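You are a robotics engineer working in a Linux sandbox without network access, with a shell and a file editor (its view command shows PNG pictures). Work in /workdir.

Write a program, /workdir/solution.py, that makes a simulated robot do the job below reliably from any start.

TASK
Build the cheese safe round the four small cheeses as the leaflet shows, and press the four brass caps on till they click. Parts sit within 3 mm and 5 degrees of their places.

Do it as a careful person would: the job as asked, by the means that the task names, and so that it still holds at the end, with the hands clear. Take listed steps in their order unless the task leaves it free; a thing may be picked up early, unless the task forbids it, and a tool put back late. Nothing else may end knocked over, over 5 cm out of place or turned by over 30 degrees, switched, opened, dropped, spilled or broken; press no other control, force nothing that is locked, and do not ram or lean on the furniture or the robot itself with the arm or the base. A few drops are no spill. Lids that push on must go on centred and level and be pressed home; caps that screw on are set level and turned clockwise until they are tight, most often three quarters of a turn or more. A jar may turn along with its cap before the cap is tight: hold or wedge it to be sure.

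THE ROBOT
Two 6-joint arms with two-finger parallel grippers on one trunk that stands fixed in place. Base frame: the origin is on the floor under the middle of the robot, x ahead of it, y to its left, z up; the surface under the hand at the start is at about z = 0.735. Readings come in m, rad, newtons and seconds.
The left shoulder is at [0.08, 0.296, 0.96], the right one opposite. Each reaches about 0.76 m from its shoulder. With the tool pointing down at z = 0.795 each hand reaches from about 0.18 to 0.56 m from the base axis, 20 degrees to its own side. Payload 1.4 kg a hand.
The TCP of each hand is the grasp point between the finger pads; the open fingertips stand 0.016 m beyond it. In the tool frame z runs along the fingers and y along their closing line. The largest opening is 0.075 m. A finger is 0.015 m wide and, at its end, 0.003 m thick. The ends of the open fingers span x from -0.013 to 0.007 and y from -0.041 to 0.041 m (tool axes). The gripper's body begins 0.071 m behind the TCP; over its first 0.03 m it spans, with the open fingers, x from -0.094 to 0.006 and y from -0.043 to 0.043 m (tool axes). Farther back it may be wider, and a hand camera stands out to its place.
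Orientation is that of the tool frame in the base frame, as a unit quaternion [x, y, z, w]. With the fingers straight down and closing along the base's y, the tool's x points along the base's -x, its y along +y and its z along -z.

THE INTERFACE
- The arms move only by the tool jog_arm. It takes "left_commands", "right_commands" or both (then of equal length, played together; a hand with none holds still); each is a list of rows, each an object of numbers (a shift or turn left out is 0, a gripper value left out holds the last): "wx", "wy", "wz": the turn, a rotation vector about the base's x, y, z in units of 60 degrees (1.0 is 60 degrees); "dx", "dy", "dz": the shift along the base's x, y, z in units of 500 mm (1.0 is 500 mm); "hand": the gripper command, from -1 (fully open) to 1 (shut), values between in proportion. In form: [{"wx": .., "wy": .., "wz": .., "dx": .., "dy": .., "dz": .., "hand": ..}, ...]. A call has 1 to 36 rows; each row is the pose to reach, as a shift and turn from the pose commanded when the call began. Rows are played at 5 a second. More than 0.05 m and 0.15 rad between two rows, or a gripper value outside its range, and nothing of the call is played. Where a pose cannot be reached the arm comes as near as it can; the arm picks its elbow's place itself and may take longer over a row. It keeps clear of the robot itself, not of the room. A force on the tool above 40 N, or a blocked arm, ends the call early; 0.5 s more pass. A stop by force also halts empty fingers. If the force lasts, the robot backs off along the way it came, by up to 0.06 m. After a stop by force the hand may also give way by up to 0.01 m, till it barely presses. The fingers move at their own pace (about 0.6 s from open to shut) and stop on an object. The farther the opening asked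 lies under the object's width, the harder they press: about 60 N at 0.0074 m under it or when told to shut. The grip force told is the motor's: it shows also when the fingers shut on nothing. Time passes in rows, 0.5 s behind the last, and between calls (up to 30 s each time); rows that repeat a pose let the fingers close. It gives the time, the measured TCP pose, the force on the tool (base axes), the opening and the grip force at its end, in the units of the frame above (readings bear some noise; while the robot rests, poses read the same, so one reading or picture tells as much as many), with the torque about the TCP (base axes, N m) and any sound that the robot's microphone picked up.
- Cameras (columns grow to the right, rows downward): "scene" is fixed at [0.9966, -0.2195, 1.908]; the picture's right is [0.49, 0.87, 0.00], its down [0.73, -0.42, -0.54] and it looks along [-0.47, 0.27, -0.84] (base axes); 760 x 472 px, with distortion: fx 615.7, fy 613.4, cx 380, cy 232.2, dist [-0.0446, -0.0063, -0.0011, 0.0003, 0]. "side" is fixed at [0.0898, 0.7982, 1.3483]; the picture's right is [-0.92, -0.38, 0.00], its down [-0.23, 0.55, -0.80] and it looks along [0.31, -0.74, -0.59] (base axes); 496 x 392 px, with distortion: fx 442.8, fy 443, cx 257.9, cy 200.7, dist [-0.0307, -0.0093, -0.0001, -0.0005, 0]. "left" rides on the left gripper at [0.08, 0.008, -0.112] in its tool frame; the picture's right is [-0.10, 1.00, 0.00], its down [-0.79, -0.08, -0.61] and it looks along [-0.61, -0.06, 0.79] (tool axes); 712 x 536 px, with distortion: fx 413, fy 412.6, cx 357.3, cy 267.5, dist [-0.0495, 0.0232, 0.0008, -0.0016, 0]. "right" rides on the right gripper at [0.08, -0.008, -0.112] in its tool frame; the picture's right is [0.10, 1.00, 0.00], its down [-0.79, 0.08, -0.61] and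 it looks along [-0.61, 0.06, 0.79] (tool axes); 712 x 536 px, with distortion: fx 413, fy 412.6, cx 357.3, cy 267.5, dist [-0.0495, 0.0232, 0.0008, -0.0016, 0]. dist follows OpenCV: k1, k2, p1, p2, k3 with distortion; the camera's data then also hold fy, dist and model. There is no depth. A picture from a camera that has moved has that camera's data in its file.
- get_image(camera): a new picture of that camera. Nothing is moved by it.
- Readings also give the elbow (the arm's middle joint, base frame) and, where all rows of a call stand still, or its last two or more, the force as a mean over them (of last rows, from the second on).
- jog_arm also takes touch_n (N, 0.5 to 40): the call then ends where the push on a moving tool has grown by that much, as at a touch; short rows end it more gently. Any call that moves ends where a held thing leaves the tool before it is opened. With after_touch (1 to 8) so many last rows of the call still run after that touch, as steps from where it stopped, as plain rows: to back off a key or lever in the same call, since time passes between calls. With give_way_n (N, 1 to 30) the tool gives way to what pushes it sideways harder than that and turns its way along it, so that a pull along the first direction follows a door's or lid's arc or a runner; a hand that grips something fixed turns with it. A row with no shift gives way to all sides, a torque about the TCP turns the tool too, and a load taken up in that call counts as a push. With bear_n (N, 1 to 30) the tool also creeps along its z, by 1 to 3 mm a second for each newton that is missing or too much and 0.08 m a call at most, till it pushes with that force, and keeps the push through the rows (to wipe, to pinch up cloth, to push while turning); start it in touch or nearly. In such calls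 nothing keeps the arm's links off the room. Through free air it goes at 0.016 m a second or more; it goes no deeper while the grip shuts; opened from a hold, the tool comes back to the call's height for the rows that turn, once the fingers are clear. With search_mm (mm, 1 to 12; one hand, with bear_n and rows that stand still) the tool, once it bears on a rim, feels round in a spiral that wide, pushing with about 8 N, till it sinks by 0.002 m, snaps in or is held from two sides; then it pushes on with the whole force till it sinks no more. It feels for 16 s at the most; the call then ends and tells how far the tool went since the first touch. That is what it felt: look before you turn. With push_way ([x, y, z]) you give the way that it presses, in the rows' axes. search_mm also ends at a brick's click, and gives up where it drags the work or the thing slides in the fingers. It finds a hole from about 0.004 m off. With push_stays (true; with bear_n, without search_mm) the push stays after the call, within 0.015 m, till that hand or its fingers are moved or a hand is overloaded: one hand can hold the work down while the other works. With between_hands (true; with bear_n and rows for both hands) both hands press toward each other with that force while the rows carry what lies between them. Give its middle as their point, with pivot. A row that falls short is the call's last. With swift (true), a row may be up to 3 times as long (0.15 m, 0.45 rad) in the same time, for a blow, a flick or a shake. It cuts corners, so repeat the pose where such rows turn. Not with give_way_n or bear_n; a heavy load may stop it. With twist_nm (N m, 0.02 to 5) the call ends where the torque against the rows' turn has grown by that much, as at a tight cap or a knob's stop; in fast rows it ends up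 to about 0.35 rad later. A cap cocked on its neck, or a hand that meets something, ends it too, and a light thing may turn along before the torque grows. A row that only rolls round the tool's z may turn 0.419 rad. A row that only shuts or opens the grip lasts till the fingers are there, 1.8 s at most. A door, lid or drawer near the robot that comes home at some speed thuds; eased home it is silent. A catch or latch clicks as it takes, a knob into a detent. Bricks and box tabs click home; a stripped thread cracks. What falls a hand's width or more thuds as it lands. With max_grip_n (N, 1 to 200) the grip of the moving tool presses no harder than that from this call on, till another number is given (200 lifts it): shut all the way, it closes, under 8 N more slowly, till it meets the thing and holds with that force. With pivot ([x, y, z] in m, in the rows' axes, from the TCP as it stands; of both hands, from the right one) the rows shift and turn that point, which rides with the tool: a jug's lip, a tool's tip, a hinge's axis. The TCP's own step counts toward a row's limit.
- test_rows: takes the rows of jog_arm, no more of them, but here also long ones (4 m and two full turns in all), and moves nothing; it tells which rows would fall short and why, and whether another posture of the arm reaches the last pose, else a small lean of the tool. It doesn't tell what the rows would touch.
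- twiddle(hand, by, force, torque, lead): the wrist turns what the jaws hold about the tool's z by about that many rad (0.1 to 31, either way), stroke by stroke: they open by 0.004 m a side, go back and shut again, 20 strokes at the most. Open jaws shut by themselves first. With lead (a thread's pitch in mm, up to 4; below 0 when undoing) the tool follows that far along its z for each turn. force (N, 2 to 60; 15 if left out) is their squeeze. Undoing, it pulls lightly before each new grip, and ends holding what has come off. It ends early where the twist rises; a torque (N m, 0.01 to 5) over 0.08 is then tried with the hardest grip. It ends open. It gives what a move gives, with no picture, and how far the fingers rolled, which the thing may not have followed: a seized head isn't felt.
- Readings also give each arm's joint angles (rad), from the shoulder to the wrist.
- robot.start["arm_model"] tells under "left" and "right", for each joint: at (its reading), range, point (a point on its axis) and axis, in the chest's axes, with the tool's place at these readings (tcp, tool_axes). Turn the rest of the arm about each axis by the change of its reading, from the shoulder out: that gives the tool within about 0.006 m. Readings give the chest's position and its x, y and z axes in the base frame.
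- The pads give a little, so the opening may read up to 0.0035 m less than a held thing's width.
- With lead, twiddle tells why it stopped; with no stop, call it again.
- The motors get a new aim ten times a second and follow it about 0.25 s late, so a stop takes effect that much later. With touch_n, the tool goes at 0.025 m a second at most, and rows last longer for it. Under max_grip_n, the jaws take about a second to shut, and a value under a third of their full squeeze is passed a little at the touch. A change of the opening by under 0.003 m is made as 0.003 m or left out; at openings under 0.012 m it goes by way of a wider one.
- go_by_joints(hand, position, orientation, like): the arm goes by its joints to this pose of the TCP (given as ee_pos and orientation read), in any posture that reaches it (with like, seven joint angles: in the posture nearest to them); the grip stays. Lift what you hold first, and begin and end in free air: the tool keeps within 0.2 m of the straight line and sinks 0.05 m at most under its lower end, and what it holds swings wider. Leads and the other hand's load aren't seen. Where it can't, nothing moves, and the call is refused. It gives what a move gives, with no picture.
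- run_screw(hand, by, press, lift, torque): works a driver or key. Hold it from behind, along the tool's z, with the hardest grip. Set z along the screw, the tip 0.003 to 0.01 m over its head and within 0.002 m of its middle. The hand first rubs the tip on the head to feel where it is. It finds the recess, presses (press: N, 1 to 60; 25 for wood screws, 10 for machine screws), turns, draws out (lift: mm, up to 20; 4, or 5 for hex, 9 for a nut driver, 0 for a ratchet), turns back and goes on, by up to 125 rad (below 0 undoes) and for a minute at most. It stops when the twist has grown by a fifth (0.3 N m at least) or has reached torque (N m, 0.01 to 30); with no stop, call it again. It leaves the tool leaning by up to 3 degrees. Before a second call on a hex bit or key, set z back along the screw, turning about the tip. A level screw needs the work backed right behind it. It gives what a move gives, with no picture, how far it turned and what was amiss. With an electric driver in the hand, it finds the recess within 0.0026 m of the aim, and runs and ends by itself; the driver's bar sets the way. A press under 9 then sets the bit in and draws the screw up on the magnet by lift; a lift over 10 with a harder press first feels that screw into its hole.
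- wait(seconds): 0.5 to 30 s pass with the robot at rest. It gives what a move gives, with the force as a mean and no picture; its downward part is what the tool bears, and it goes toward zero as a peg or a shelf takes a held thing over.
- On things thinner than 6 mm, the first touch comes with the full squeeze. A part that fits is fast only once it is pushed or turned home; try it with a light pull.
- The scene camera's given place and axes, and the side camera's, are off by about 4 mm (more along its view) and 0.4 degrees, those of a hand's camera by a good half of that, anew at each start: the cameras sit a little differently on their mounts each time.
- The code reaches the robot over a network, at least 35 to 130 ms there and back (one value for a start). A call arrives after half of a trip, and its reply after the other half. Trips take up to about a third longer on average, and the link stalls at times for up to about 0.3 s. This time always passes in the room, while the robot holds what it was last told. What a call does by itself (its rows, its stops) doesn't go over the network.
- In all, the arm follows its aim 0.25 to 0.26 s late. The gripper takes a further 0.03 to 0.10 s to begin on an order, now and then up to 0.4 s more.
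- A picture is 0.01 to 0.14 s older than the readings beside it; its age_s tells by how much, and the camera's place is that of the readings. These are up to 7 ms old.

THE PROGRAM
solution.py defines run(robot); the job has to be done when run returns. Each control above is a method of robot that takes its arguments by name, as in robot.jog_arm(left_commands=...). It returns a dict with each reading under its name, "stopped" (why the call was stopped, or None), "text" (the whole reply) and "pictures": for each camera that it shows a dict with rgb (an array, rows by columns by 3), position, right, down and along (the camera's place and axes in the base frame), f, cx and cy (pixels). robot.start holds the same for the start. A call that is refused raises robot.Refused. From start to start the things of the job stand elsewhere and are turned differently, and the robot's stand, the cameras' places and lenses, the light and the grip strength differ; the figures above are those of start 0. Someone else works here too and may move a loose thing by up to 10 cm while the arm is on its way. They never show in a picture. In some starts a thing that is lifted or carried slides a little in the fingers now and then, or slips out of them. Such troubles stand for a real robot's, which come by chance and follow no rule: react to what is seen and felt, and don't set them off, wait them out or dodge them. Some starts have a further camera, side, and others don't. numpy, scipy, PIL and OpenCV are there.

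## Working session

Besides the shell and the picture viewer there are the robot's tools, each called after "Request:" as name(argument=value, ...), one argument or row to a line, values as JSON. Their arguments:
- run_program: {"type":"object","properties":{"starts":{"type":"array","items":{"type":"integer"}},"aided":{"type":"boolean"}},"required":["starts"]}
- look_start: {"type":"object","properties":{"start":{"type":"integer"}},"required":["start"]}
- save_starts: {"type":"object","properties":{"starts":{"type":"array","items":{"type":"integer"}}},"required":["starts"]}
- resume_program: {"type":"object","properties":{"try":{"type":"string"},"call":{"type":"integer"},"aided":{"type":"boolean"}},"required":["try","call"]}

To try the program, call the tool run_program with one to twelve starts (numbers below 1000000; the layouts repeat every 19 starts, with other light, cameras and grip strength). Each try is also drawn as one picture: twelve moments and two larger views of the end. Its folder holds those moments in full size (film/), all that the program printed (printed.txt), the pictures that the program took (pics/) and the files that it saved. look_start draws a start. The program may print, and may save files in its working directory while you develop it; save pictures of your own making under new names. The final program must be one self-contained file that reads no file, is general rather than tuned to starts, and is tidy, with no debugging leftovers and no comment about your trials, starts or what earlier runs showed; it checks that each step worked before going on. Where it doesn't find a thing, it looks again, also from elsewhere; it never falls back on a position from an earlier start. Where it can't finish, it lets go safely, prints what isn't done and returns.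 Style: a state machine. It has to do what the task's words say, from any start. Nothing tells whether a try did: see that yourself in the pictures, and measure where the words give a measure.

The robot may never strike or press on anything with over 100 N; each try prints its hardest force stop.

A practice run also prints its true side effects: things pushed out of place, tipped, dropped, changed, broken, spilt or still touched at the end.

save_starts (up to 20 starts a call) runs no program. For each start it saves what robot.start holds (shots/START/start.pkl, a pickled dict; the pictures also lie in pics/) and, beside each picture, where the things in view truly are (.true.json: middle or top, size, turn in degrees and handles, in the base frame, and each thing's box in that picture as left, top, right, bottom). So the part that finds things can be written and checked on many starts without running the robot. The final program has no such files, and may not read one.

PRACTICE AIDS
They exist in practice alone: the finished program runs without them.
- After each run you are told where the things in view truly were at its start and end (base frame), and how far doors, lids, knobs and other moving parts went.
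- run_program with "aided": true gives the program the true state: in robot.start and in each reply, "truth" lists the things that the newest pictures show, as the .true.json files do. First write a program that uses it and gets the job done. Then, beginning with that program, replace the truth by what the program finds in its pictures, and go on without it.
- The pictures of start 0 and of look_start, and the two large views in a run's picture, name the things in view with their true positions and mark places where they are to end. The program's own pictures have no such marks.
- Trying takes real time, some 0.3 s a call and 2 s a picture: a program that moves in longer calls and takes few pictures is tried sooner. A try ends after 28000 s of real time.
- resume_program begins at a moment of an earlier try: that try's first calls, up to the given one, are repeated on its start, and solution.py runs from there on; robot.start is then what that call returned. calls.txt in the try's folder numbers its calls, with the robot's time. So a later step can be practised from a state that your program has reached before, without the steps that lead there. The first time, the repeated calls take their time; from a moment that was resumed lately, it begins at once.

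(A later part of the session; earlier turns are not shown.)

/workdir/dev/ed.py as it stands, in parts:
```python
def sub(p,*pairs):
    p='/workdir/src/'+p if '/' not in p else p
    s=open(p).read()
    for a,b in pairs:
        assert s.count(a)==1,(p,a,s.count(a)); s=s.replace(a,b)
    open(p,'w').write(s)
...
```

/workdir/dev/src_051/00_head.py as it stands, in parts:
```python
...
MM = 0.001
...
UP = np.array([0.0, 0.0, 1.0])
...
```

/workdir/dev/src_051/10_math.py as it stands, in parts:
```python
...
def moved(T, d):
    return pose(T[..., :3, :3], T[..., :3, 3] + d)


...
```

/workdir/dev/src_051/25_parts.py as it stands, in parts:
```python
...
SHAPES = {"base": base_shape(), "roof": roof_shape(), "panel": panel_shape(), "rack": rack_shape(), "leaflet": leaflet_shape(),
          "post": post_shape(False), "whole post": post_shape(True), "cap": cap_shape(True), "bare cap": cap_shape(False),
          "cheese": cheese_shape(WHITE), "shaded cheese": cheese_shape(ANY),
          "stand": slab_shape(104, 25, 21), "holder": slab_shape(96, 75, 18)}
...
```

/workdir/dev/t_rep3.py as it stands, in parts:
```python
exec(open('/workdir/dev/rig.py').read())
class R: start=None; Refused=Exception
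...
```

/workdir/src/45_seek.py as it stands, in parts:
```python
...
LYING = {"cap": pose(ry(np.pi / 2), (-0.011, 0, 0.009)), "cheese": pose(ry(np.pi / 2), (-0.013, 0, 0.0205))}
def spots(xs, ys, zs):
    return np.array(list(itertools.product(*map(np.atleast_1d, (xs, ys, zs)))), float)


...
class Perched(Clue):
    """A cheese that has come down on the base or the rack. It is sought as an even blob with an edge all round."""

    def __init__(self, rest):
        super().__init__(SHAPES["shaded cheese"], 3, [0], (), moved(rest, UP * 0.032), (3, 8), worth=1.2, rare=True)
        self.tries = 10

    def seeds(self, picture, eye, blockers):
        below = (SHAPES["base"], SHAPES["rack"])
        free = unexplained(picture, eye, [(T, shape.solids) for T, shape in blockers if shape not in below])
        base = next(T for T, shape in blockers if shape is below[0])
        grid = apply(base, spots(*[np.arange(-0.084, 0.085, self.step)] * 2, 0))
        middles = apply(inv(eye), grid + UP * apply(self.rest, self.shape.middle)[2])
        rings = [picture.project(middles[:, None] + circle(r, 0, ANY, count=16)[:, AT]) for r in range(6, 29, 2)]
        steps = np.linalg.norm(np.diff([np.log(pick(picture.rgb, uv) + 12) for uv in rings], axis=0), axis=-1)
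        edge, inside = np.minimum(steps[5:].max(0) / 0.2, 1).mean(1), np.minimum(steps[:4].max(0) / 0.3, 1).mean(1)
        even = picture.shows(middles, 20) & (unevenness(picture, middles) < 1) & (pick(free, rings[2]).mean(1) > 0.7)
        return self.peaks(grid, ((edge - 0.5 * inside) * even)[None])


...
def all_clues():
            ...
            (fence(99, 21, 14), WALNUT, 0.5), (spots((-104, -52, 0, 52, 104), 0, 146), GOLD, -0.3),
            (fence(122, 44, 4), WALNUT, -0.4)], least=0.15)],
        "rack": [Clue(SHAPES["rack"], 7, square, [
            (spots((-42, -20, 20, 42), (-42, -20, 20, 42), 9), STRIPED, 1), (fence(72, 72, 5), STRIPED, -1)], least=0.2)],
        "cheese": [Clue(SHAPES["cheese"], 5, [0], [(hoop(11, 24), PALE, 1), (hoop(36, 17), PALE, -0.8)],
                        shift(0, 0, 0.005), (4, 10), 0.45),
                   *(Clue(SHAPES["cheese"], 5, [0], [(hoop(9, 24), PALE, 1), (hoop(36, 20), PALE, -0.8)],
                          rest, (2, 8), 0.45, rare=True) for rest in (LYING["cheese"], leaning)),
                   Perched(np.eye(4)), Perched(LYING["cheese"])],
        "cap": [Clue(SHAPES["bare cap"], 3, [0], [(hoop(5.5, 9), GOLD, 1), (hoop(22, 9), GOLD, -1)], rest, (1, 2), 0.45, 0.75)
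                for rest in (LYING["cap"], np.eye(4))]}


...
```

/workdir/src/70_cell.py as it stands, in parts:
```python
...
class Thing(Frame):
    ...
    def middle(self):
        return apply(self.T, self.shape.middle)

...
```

View /workdir/v/a.png

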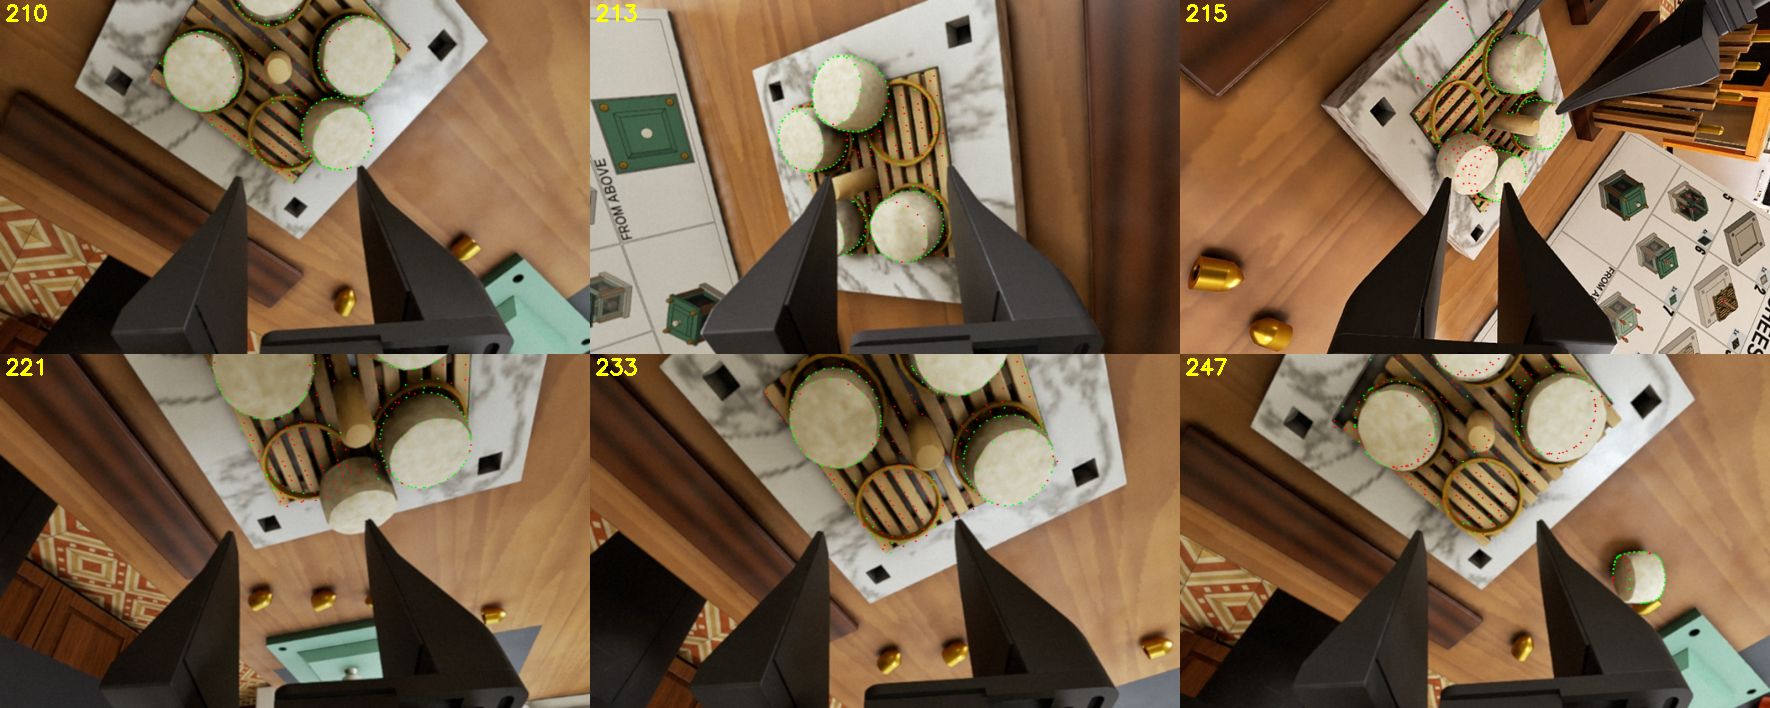

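```bash
cd /workdir && cat > /tmp/e.py <<'EOF'
import sys; sys.path.insert(0,'/workdir/dev')
from ed import *
sub('45_seek.py',('''    """A cheese that has come down on the base or the rack. It is sought as an even blob with an edge all round."""

    def __init__(self, rest):
        super().__init__(SHAPES["shaded cheese"], 3, [0], (), moved(rest, UP * 0.032), (3, 8), worth=1.2, rare=True)
        self.tries = 10
''','''    """A cheese that has come down within some mm of the base's middle. It is sought as an even blob with an edge all round."""

    def __init__(self, rest, within, worth):
        super().__init__(SHAPES["shaded cheese"], 3, [0], (), moved(rest, UP * 0.032), (3, 8), worth=worth, rare=True)
        self.tries, self.span = 8, np.arange(-within, within + 1, 3) * MM
'''),('spots(*[np.arange(-0.084, 0.085, self.step)] * 2, 0)','spots(self.span, self.span, 0)'),
('Perched(np.eye(4)), Perched(LYING["cheese"])','Perched(np.eye(4), 84, 1.13), Perched(LYING["cheese"], 51, 1.2)'))
EOF
python3 /tmp/e.py && time python3 dev/t_rep3.py | awk '/taken|turned/ || ($5>0.6)'; python3 dev/t_astray.py 058_ 205 207 209 211 216 263 264 266 268 272 320 322 324 326 328 330 332 334 338 340
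```

```text
turned 0.23541512825169966
   c3 score 0.85 merit 0.66 [417.84  46.45 779.45] [421.22  42.75 779.16] lean 12 clear 1.7 True [0.37 0.41]
   c3 score 0.81 merit 0.86 [480.8  -13.59 779.46] [475.5   -8.07 779.76] lean 12 clear 2.8 True [0.27 0.32]
   c4 score 0.71 merit 0.68 [432.84  46.44 786.96] [428.78  44.   787.58] lean 87 clear 7.0 True [0.38 0.42]
210 taken for in the ring: False | found (array([475.67,  -7.45, 781.89]), 12)
   c3 score 0.84 merit 0.94 [486.81 -10.59 779.44] [479.54  -8.45 776.03] lean 12 clear 0.4 True [0.25 0.32]
   c3 score 0.76 merit 0.86 [471.81  -7.58 779.44] [474.8   -7.34 782.26] lean 12 clear 5.0 True [0.25 0.32]
   c3 score 0.64 merit 0.63 [411.82   4.45 779.42] [407.27   3.68 777.73] lean 7 clear 4.8 True [0.11 0.15]
   c4 score 0.77 merit 0.69 [483.81  -7.59 786.94] [478.19  -7.6  778.26] lean 84 clear -2.4 True [0.24 0.31]
   c4 score 0.76 merit 0.71 [465.81  -4.58 786.94] [468.69  -5.82 789.63] lean 93 clear 9.0 True [0.26 0.32]
   c4 score 0.52 merit 0.63 [474.88  94.41 786.97] [477.08  96.78 789.16] lean 87 clear 4.8 True [0.13 0.22]
   c4 score 0.47 merit 0.74 [534.84  40.37 786.98] [530.38  40.59 776.12] lean 90 clear -4.2 True [0.13 0.24]
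213 taken for in the ring: False | found (array([477.28,  -7.88, 778.98]), 12)
   c3 score 0.80 merit 0.66 [399.86  22.47 779.4 ] [402.27  20.83 779.31] lean 8 clear 6.3 True [0.19 0.2 ]
   c3 score 0.77 merit 0.89 [477.84  -7.58 779.42] [476.84  -6.69 779.91] lean 12 clear 3.1 True [0.36 0.46]
   c3 score 0.75 merit 0.64 [420.82 -40.54 779.38] [421.6  -39.8  778.67] lean 16 clear 4.6 True [0.37 0.39]
   c4 score 0.76 merit 0.77 [468.84  -7.58 786.92] [471.04 -10.19 786.79] lean 93 clear 6.2 True [0.37 0.45]
   c4 score 0.48 merit 0.71 [531.88  43.38 786.96] [530.38  42.68 784.96] lean 83 clear 0.7 True [0.25 0.48]
215 taken for in the ring: False | found (array([476.04,  -7.19, 780.73]), 13)
   c3 score 0.76 merit 0.77 [471.88  -4.58 779.41] [475.45  -7.37 781.45] lean 11 clear 4.6 True [0.32 0.83]
221 taken for in the ring: False | found (array([475.51,  -8.71, 780.16]), 12)
   c4 score 0.65 merit 0.63 [432.93  52.47 786.93] [431.5   53.78 788.17] lean 97 clear -0.4 True [0.37 0.42]
233 taken for in the ring: False | found False
   c1 score 0.91 merit 0.87 [ 490.  -135.   755.5] [ 480.61 -135.61  754.93] lean 93 clear 18.6 True [0.27 0.46]
   c1 score 0.67 merit 0.85 [ 480.  -150.   755.5] [ 480.32 -137.66  752.89] lean 87 clear 16.3 True [0.27 0.45]
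   c2 score 0.91 merit 0.77 [ 490.19 -135.    757.19] [ 481.41 -134.89  756.24] lean 49 clear 21.4 True [0.27 0.46]
   c2 score 0.67 merit 0.74 [ 480.19 -150.    757.19] [ 481.35 -137.32  754.08] lean 48 clear 18.1 True [0.26 0.45]
   c3 score 0.66 merit 0.61 [405.93  -4.55 779.39] [408.59  -5.21 777.84] lean 7 clear 5.1 True [0.15 0.34]
   c4 score 0.57 merit 0.64 [435.96  49.43 786.92] [429.45  46.94 790.14] lean 101 clear 0.8 True [0.37 0.4 ]
   c4 score 0.47 merit 0.61 [432.95  31.44 786.91] [436.99  29.17 785.56] lean 82 clear 4.9 False [0.43 1.48]
247 taken for in the ring: False | found (array([ 480.56, -136.11,  754.51]), 93)
205 3.5s lean 111 true 109 err 4  |  c1 0.76(104) c4 0.70(93) c2 0.68(48) c0 0.64(14)
207 3.4s lean 104 true 109 err 5  |  c1 0.81(85) c0 0.75(5) c1 0.75(103) c1 0.74(93)
209 3.1s lean 85 true 109 err 5  |  c1 0.88(85) c2 0.79(62) c2 0.70(50) c1 0.64(112)
211 3.3s lean 76 true 109 err 5  |  c1 0.85(84) c1 0.84(107) c2 0.80(71) c1 0.78(79)
216 2.1s lean 73 true 109 err 4  |  c2 0.92(73) c1 0.87(88) c3 0.65(11) c3 0.64(5)
263 1.6s lean 2 true 0 err 4  |  c3 0.93(2) c3 0.90(2) c4 0.69(82) c4 0.67(80)
264 0.6s none  |  c2 0.23(36) c0 0.07(10) c1 0.03(90)
266 1.4s lean 4 true 0 err 4  |  c3 0.83(5) c4 0.78(71) c4 0.73(91) c3 0.69(16)
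268 2.2s lean 3 true 0 err 4  |  c3 0.89(3) c4 0.81(85) c4 0.75(79) c4 0.72(103)
272 3.1s lean 2 true 0 err 3  |  c3 0.94(2) c4 0.70(93) c4 0.65(109) c3 0.63(8)
320 1.3s none  |  c3 0.61(13) c3 0.57(18) c3 0.57(7) c3 0.54(6)
322 3.2s lean 42 true 45 err 2  |  c2 0.94(42) c2 0.94(42) c1 0.81(111) c1 0.75(120)
324 0.8s none  |  c3 0.65(12) c3 0.63(7) c3 0.62(2) c4 0.61(98)
326 1.5s lean 44 true 45 err 3  |  c2 0.95(43) c1 0.74(93) c4 0.70(96) c0 0.70(15)
328 2.9s lean 42 true 45 err 4  |  c2 0.96(42) c2 0.96(42) c2 0.95(42) c1 0.75(115)
330 2.2s lean 45 true 45 err 4  |  c2 0.95(44) c2 0.94(44) c0 0.77(21) c4 0.74(84)
332 2.0s lean 46 true 45 err 4  |  c2 0.98(46) c2 0.98(45) c4 0.74(85) c0 0.72(20)
334 2.8s lean 42 true 45 err 4  |  c2 0.96(42) c2 0.96(42) c2 0.96(42) c0 0.78(19)
338 1.2s lean 43 true 45 err 2  |  c2 0.84(44) c1 0.74(71) c0 0.66(4) c3 0.55(16)
340 2.6s lean 43 true 45 err 2  |  c2 0.93(43) c2 0.91(43) c1 0.79(84) c1 0.75(105)
real	0m21.787s
user	0m21.746s
sys	0m0.241s
```

View /workdir/v/a.png

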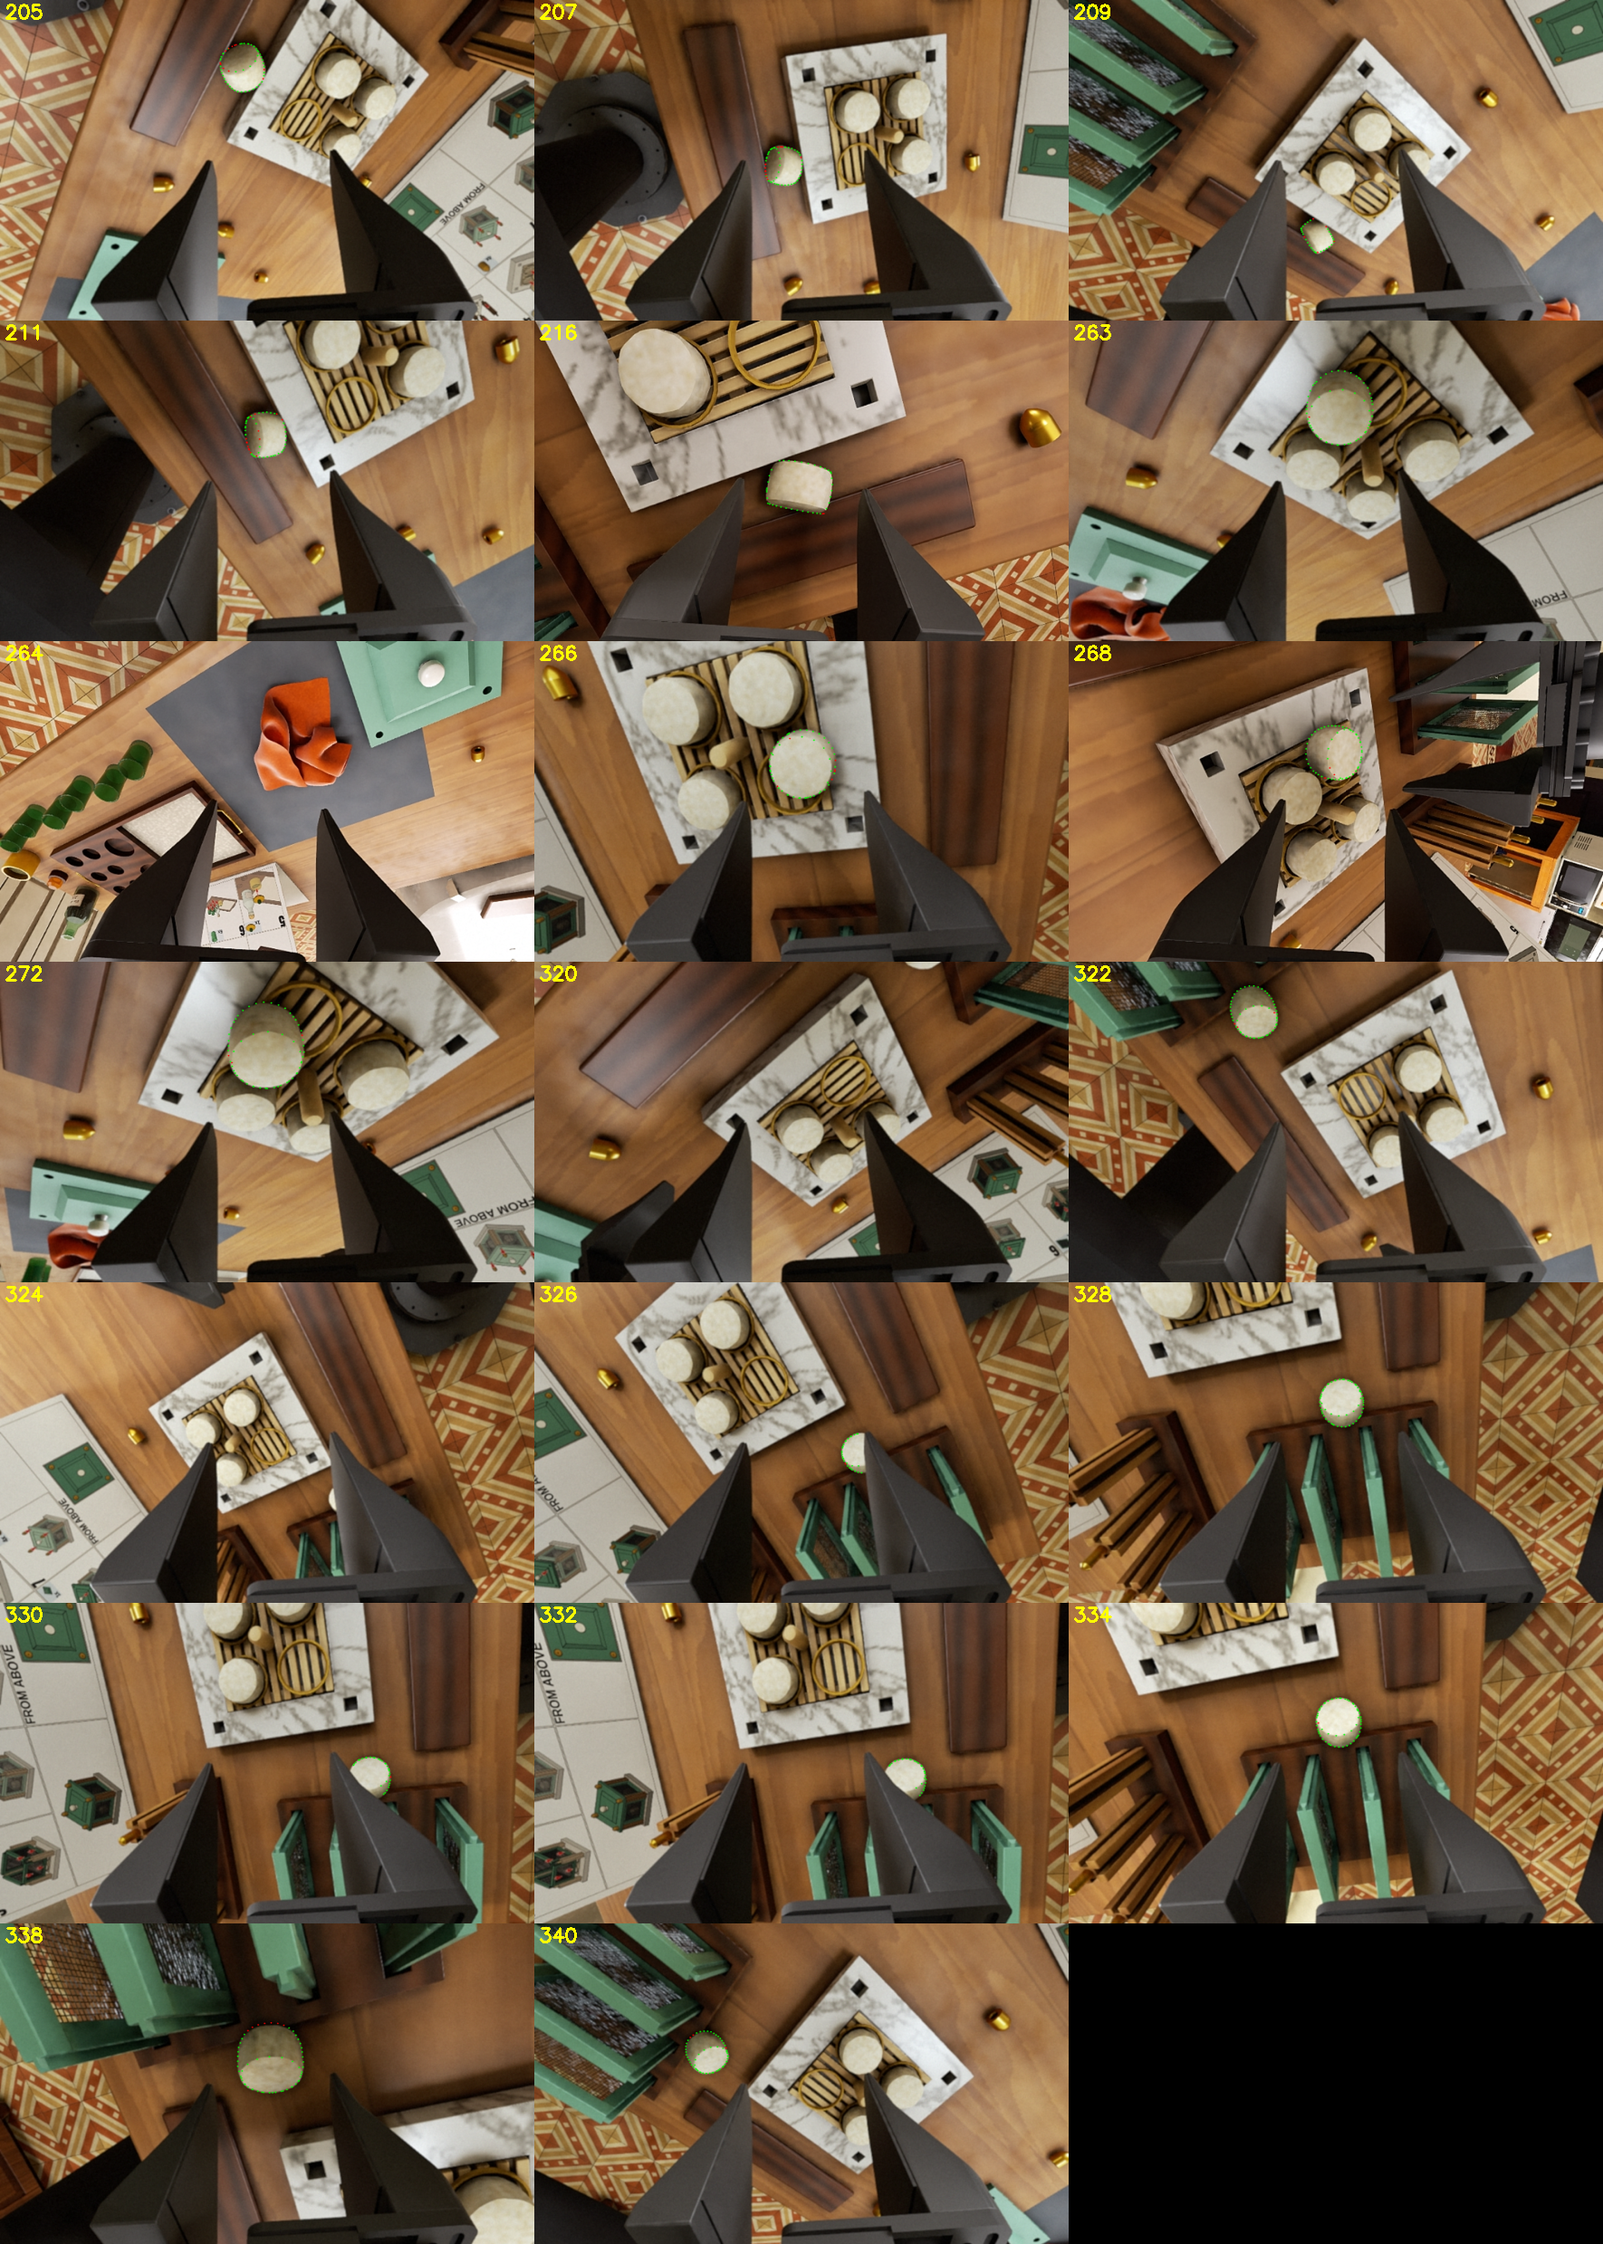

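```bash
cd /workdir && cp dev/x_drop.py solution.py && (python3 dev/t.py 4 > /tmp/t4.log 2>&1 &) ; sleep 1
```

```text
(no output)
```

Request:
resume_program(
  try="054_start918273",
  call=199,
  aided=true,
)

```text
start 918273: the program ran to its end; ended at 1115 s after 224 calls; force stops 0; side effects: none; picture: runs/060_start918273/film.png
truly, at the start (base frame, m): marble base middle [0.482, 0.047, 0.749], turned -90.0 degrees; grooved post middle [0.613, 0.35, 0.815], turned -93.0 degrees; grooved post middle [0.611, 0.298, 0.815], turned -93.0 degrees; grooved post middle [0.608, 0.246, 0.815], turned -93.0 degrees; grooved post middle [0.606, 0.194, 0.815], turned -93.0 degrees; slatted rack middle [0.571, -0.136, 0.759], turned -90.0 degrees; small round cheese middle [0.353, 0.105, 0.756], turned -151.0 degrees; small round cheese middle [0.44, 0.175, 0.748], turned -174.0 degrees; small round cheese middle [0.305, 0.174, 0.756], turned 83.0 degrees; small round cheese middle [0.33, -0.058, 0.756], turned 120.0 degrees; mesh panel middle [0.333, 0.287, 0.794], turned -90.0 degrees; mesh panel middle [0.383, 0.287, 0.794], turned -90.0 degrees; mesh panel middle [0.433, 0.287, 0.794], turned -90.0 degrees; mesh panel middle [0.483, 0.287, 0.794], turned -90.0 degrees; green roof middle [0.408, -0.308, 0.759], turned 89.0 degrees; brass acorn cap middle [0.36, -0.129, 0.744], turned 23.0 degrees
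truly, at the end (base frame, m): marble base middle [0.482, 0.047, 0.749], turned -90.0 degrees; grooved post middle [0.613, 0.35, 0.815], turned -93.0 degrees; grooved post middle [0.611, 0.298, 0.815], turned -93.0 degrees; grooved post middle [0.608, 0.246, 0.815], turned -93.0 degrees; grooved post middle [0.606, 0.194, 0.815], turned -93.0 degrees; slatted rack middle [0.482, 0.047, 0.781], turned -89.0 degrees; small round cheese middle [0.452, 0.075, 0.78], turned 179.0 degrees; small round cheese middle [0.403, -0.005, 0.782], turned -51.0 degrees; small round cheese middle [0.511, 0.078, 0.78], turned -123.0 degrees; small round cheese middle [0.512, 0.017, 0.78], turned 135.0 degrees; mesh panel middle [0.333, 0.287, 0.794], turned -90.0 degrees; mesh panel middle [0.383, 0.287, 0.794], turned -90.0 degrees; mesh panel middle [0.433, 0.287, 0.794], turned -90.0 degrees; mesh panel middle [0.483, 0.287, 0.794], turned -90.0 degrees; green roof middle [0.408, -0.308, 0.759], turned 89.0 degrees; brass acorn cap middle [0.36, -0.129, 0.744], turned 23.0 degrees
drop 0 [-22.65 -25.17   0.  ] [([0.452, 0.075, 0.78], 0), ([0.403, -0.005, 0.782], 93), ([0.511, 0.078, 0.78], 0), ([0.512, 0.017, 0.78], 0)]
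  -> 1 221 calls [([0.452, 0.075, 0.78], 0), ([0.403, -0.005, 0.782], 93), ([0.511, 0.078, 0.78], 0), ([0.512, 0.017, 0.78], 0)]
```

```bash
cd /workdir && cp dev/final_051.py solution.py; tail -30 /tmp/t4.log; ls runs | tail -3
```

```text
[0] move cap left 3.3 [0.58 0.12 0.74] Station tilt 13 13 [0.31 0.01 0.74] [-12.09  -1.86   8.22] 0.001
[19] move rack left 0.5 [ 0.52 -0.05  0.73] Place tilt 29 29 [0.46 0.13 0.76] [ 0.  0. 38.] 0.0
[54] move cheese left 0.4 [0.29 0.04 0.74] Place tilt 5 5 [0.48 0.1  0.77] [ 0.  0. 24.] 0.0
[90] move cheese left 0.4 [0.27 0.12 0.74] Place tilt 5 5 [0.42 0.11 0.77] [ 0.  0. 24.] 0.0
[124] move cheese left 0.4 [0.29 0.18 0.74] Place tilt 5 5 [0.43 0.17 0.77] [ 0.  0. 24.] 0.0
[158] move cheese left 0.5 [0.43 0.28 0.73] Place tilt 2 2 [0.49 0.16 0.77] [ 0.  0. 24.] 0.0
[194] move post left 0.5 [0.53 0.42 0.74] Place tilt 20 20 [0.52 0.06 0.75] [  0.   0. 105.] 0.0
[229] move post left 0.5 [0.54 0.38 0.74] Place tilt 10 10 [0.53 0.2  0.75] [  0.   0. 105.] 0.0
[265] move post left 0.3 [0.55 0.32 0.74] Place tilt 10 10 [0.38 0.07 0.75] [ 0.  0. 90.] 0.0
[294] move post left 0.2 [0.57 0.27 0.74] Place tilt 10 10 [0.39 0.21 0.75] [ 0.  0. 90.] 0.0
nopath 314 right 0.022
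[331] move panel right 4.5 [0.28 0.39 0.74] Place tilt 70 70 [0.53 0.13 0.76] [  0.   0. 107.] 0.016
[380] move panel left 0.8 [0.33 0.39 0.74] Place tilt 20 20 [0.39 0.14 0.76] [  0.   0. 107.] 0.0
[425] move panel left 0.6 [0.43 0.39 0.74] Place tilt 30 30 [0.45 0.06 0.76] [  0.   0. 107.] 0.0
[472] move panel left 0.2 [0.38 0.39 0.74] Place tilt 20 20 [0.46 0.2  0.76] [  0.   0. 107.] 0.0
[516] move roof left 0.2 [ 0.33 -0.11  0.73] Place tilt 20 20 [0.46 0.13 0.87] [ 0.  0. 41.] 0.0
[553] move cap left 1.6 [0.31 0.01 0.74] Place tilt 10 80 [0.53 0.2  0.89] [-8.86  0.   10.56] 0.005
[604] HEARD snap
[607] move cap right 1.6 [ 0.44 -0.21  0.74] Place tilt 10 80 [0.52 0.06 0.89] [-8.86  0.   10.56] 0.005
[659] HEARD snap
[662] move cap right 1.7 [ 0.46 -0.16  0.74] Place tilt 5 85 [0.38 0.07 0.89] [-8.97  0.    9.78] 0.005
[712] HEARD snap
[715] move cap right 5.7 [ 0.65 -0.21  0.74] Place tilt 35 55 [0.39 0.21 0.89] [-8.67 -0.   14.16] 0.005
[759] HEARD snap
[762] == end
The cheese safe is built.
84.65492582321167 4608 [763]
058_start918273
059_start523417
060_start918273
```

```bash
cd /workdir && ls runs/060_start918273 | head -60; grep -n "found\|again\|==" runs/060_start918273/log*.txt | head -60
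```

```text
b0203.pkl
b0205.pkl
b0207.pkl
b0209.pkl
b0211.pkl
b0213.pkl
b0215.pkl
b0217.pkl
b0219.pkl
b0221.pkl
b0223.pkl
b0225.pkl
b0227.pkl
b0229.pkl
b0231.pkl
b0233.pkl
b0235.pkl
b0237.pkl
b0240.pkl
b0242.pkl
b0244.pkl
b0246.pkl
b0248.pkl
b0250.pkl
b0252.pkl
b0254.pkl
b0256.pkl
b0258.pkl
b0260.pkl
b0262.pkl
b0265.pkl
b0267.pkl
b0269.pkl
b0271.pkl
b0273.pkl
b0275.pkl
b0277.pkl
b0279.pkl
b0281.pkl
b0283.pkl
b0285.pkl
b0287.pkl
b0289.pkl
b0291.pkl
b0293.pkl
b0295.pkl
b0297.pkl
b0299.pkl
b0301.pkl
b0303.pkl
b0305.pkl
b0307.pkl
b0309.pkl
b0311.pkl
b0313.pkl
b0315.pkl
b0317.pkl
b0319.pkl
b0321.pkl
b0323.pkl
3:[203] == recover
4:[203] == survey
6:[205]   found cheese [ 0.22 -0.04  0.76] 0.93
7:[205] == survey
9:[207]   again cheese [ 0.22 -0.04  0.76]
10:[207]   found cheese [ 0.27 -0.5   0.76] 0.88
11:[207] == survey
13:[209]   again cheese [ 0.27 -0.5   0.76]
14:[209] == survey
16:[211] == survey
18:[213] == survey
20:[215] == survey
22:[217] == survey
24:[219] == survey
26:[221] == survey
28:[223] == survey
30:[225]   found cheese [ 0.89 -0.56  0.76] 1.1
31:[225] == survey
32:[225] == survey
33:[225] == survey
34:[225] == survey
35:[225] == survey
37:[227]   found cheese [ 0.4  -0.09  0.76] 1.06
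38:[227] == survey
40:[229]   again cheese [ 0.39 -0.09  0.76]
41:[229] == survey
43:[231] == survey
45:[233] == survey
47:[235] == survey
49:[237]   found cheese [0.25 0.04 0.75] 0.82
50:[237] == survey
52:[240]   again cheese [0.25 0.04 0.75]
53:[240] == survey
55:[242]   found cheese [0.4  0.52 0.75] 1.13
56:[242] == survey
58:[244]   again cheese [0.4  0.52 0.75]
59:[244] == survey
61:[246] == survey
63:[248] == survey
65:[250] == survey
67:[252]   found cheese [0.32 0.15 0.76] 1.19
68:[252] == survey
70:[254]   again cheese [0.32 0.15 0.76]
71:[254] == survey
73:[256] == survey
75:[258] == survey
77:[260] == survey
79:[262] == survey
81:[265]   found cheese [ 0.41 -0.01  0.78] 1.14
82:[265] == survey
84:[267]   again cheese [ 0.4  -0.01  0.78]
85:[267] == survey
87:[269]   found cheese [0.57 0.41 0.76] 0.93
88:[269] == survey
90:[271]   again cheese [0.57 0.41 0.76]
91:[271] == survey
93:[273] == survey
95:[275]   found cheese [ 0.23 -0.13  0.76] 0.96
96:[275] == survey
98:[277]   again cheese [ 0.23 -0.13  0.76]
```

```bash
cd /workdir && python3 dev/t_astray.py 060_ 203 205 209 211 213 215 217 227 229 265 267 237; grep -n "found" runs/060_start918273/log*.txt | tail -30
```

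```text
37:[227]   found cheese [ 0.4  -0.09  0.76] 1.06
49:[237]   found cheese [0.25 0.04 0.75] 0.82
55:[242]   found cheese [0.4  0.52 0.75] 1.13
67:[252]   found cheese [0.32 0.15 0.76] 1.19
81:[265]   found cheese [ 0.41 -0.01  0.78] 1.14
87:[269]   found cheese [0.57 0.41 0.76] 0.93
95:[275]   found cheese [ 0.23 -0.13  0.76] 0.96
99:[277]   found cheese [ 0.22 -0.29  0.75] 0.83
103:[279]   found cheese [ 0.22 -0.46  0.76] 0.84
107:[281]   found cheese [ 0.24 -0.43  0.76] 0.89
111:[283]   found cheese [ 0.23 -0.54  0.76] 0.97
123:[293]   found cheese [0.87 0.48 0.75] 0.84
129:[297]   found cheese [0.24 0.37 0.75] 1.0
139:[305]   found cheese [0.29 0.12 0.77] 1.01
151:[315]   found cheese [0.51 0.5  0.76] 1.06
190:[353]   found cheese [0.4  0.   0.78] 1.2
197:[357]   found cheese [0.36 0.07 0.76] 1.23
198:[357]   found cap [ 0.63 -0.02  0.74] 1.64
206:[363]   found cheese [ 0.89 -0.38  0.76] 0.85
224:[379]   found cheese [ 0.43 -0.07  0.75] 1.08
228:[381]   found cheese [0.43 0.04 0.79] 1.25
236:[387]   found cheese [0.42 0.41 0.76] 1.12
240:[389]   found cheese [0.26 0.24 0.76] 0.92
244:[391]   found cheese [0.2  0.15 0.76] 0.88
256:[401]   found cheese [0.38 0.43 0.75] 1.08
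260:[403]   found cheese [0.69 0.5  0.75] 0.95
264:[405]   found cheese [0.88 0.55 0.76] 0.94
274:[414]   found cheese [ 0.26 -0.33  0.76] 0.94
278:[416]   found cheese [ 0.24 -0.38  0.76] 0.88
282:[418]   found cheese [ 0.23 -0.52  0.76] 1.02Traceback (most recent call last):
  File "/workdir/dev/t_astray.py", line 9, in <module>
    n=int(a); f=glob.glob('runs/%s*/s%04d.pkl'%(run,n))[0]
                ~~~~~~~~~~~~~~~~~~~~~~~~~~~~~~~~~~~~~~~^^^
IndexError: list index out of range
```

View /workdir/v/a.png

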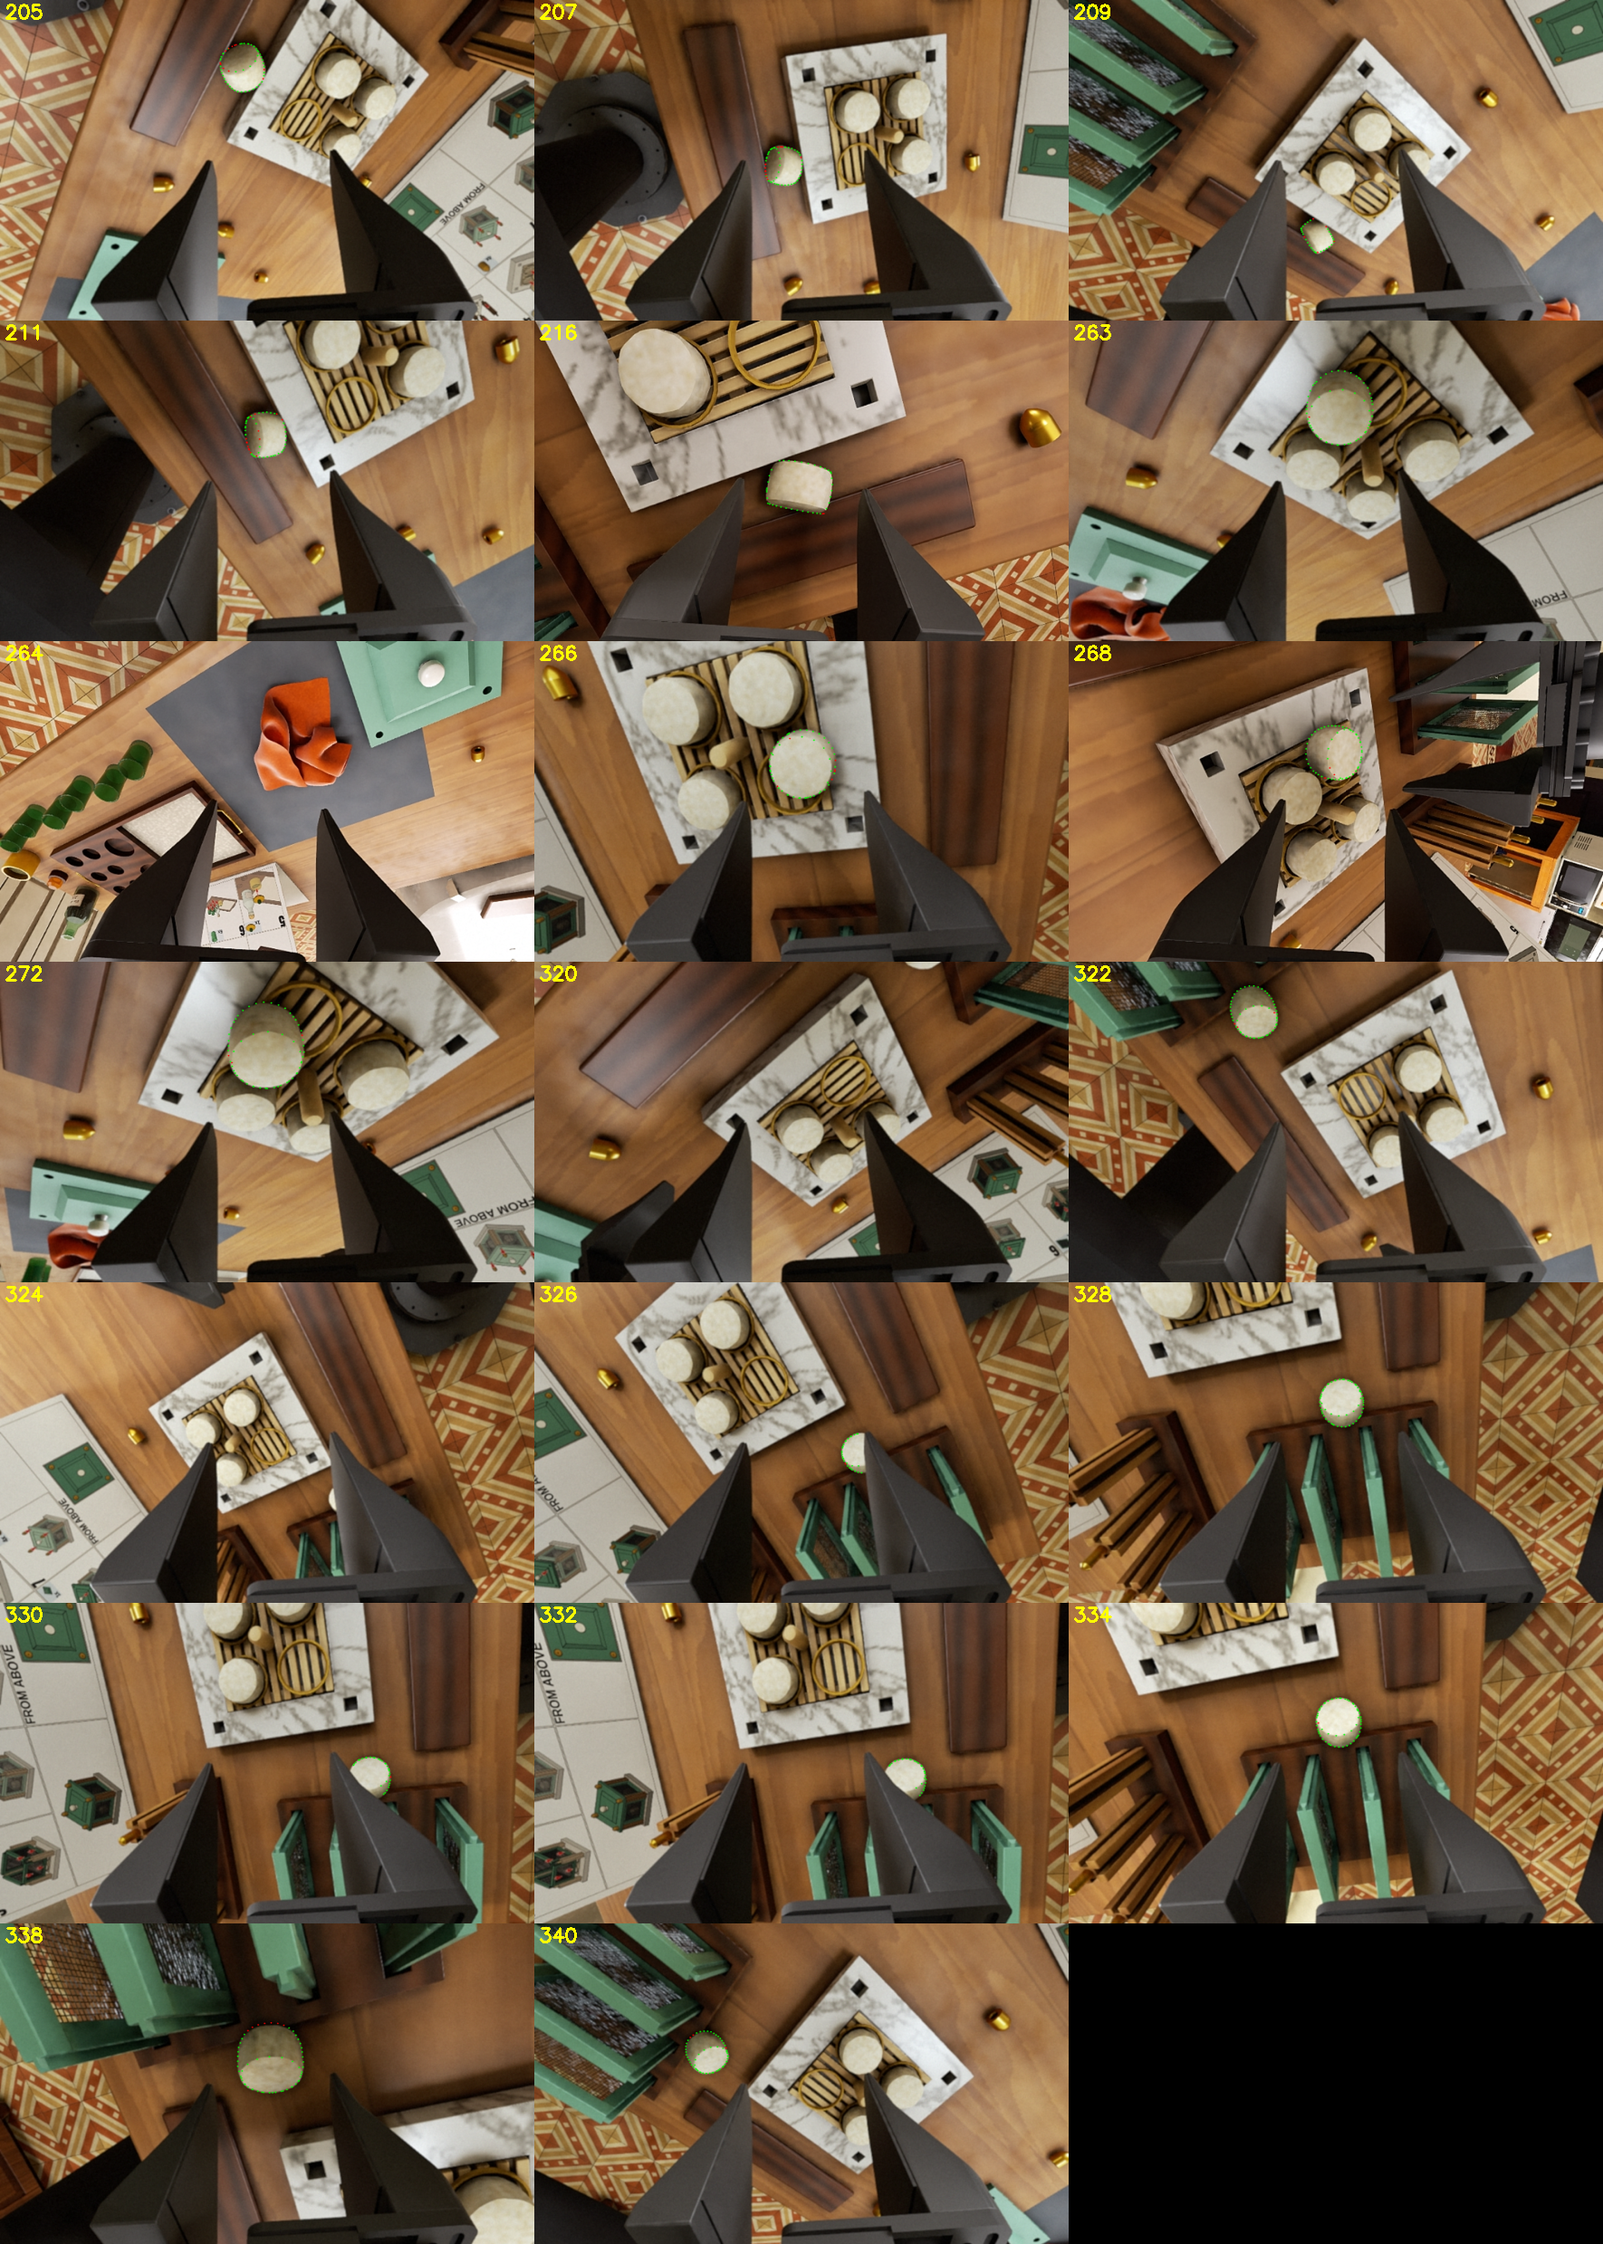

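```bash
cd /workdir && ls runs/060_start918273/s0*.pkl | head -12 | xargs -n1 basename | tr '\n' ' '; python3 dev/t_astray.py 060_ 205 207 211 227 229 265 267 353 381
```

```text
s0205.pkl s0207.pkl s0209.pkl s0211.pkl s0213.pkl s0215.pkl s0217.pkl s0219.pkl s0221.pkl s0223.pkl s0225.pkl s0227.pkl 205 3.1s lean 102 true 93 err 182  |  c4 0.66(82) c4 0.60(91) c3 0.60(3) c3 0.60(11)
207 2.2s lean 95 true 93 err 503  |  c3 0.74(3) c1 0.67(96) c2 0.60(53) c2 0.55(45)
211 2.9s none  |  c3 0.69(5) c3 0.67(21) c3 0.58(9) c3 0.54(4)
227 2.2s lean 21 true 93 err 262  |  c0 0.67(18) c4 0.65(100) c4 0.65(97) c3 0.58(24)
229 1.5s none  |  c1 0.93(101) c4 0.92(99) c4 0.79(91) c4 0.73(74)
265 1.7s lean 6 true 93 err 25  |  c3 0.97(5) c3 0.81(1) c3 0.73(1) c1 0.59(103)
267 0.7s none  |  c4 0.69(99) c4 0.65(80) c3 0.62(10) c3 0.61(8)
353 2.2s lean 13 true 93 err 8  |  c3 0.75(8) c3 0.74(7) c3 0.73(11) c3 0.73(14)
381 1.9s lean 87 true 93 err 47  |  c1 0.89(84) c4 0.87(88) c3 0.84(20) c3 0.76(2)
```

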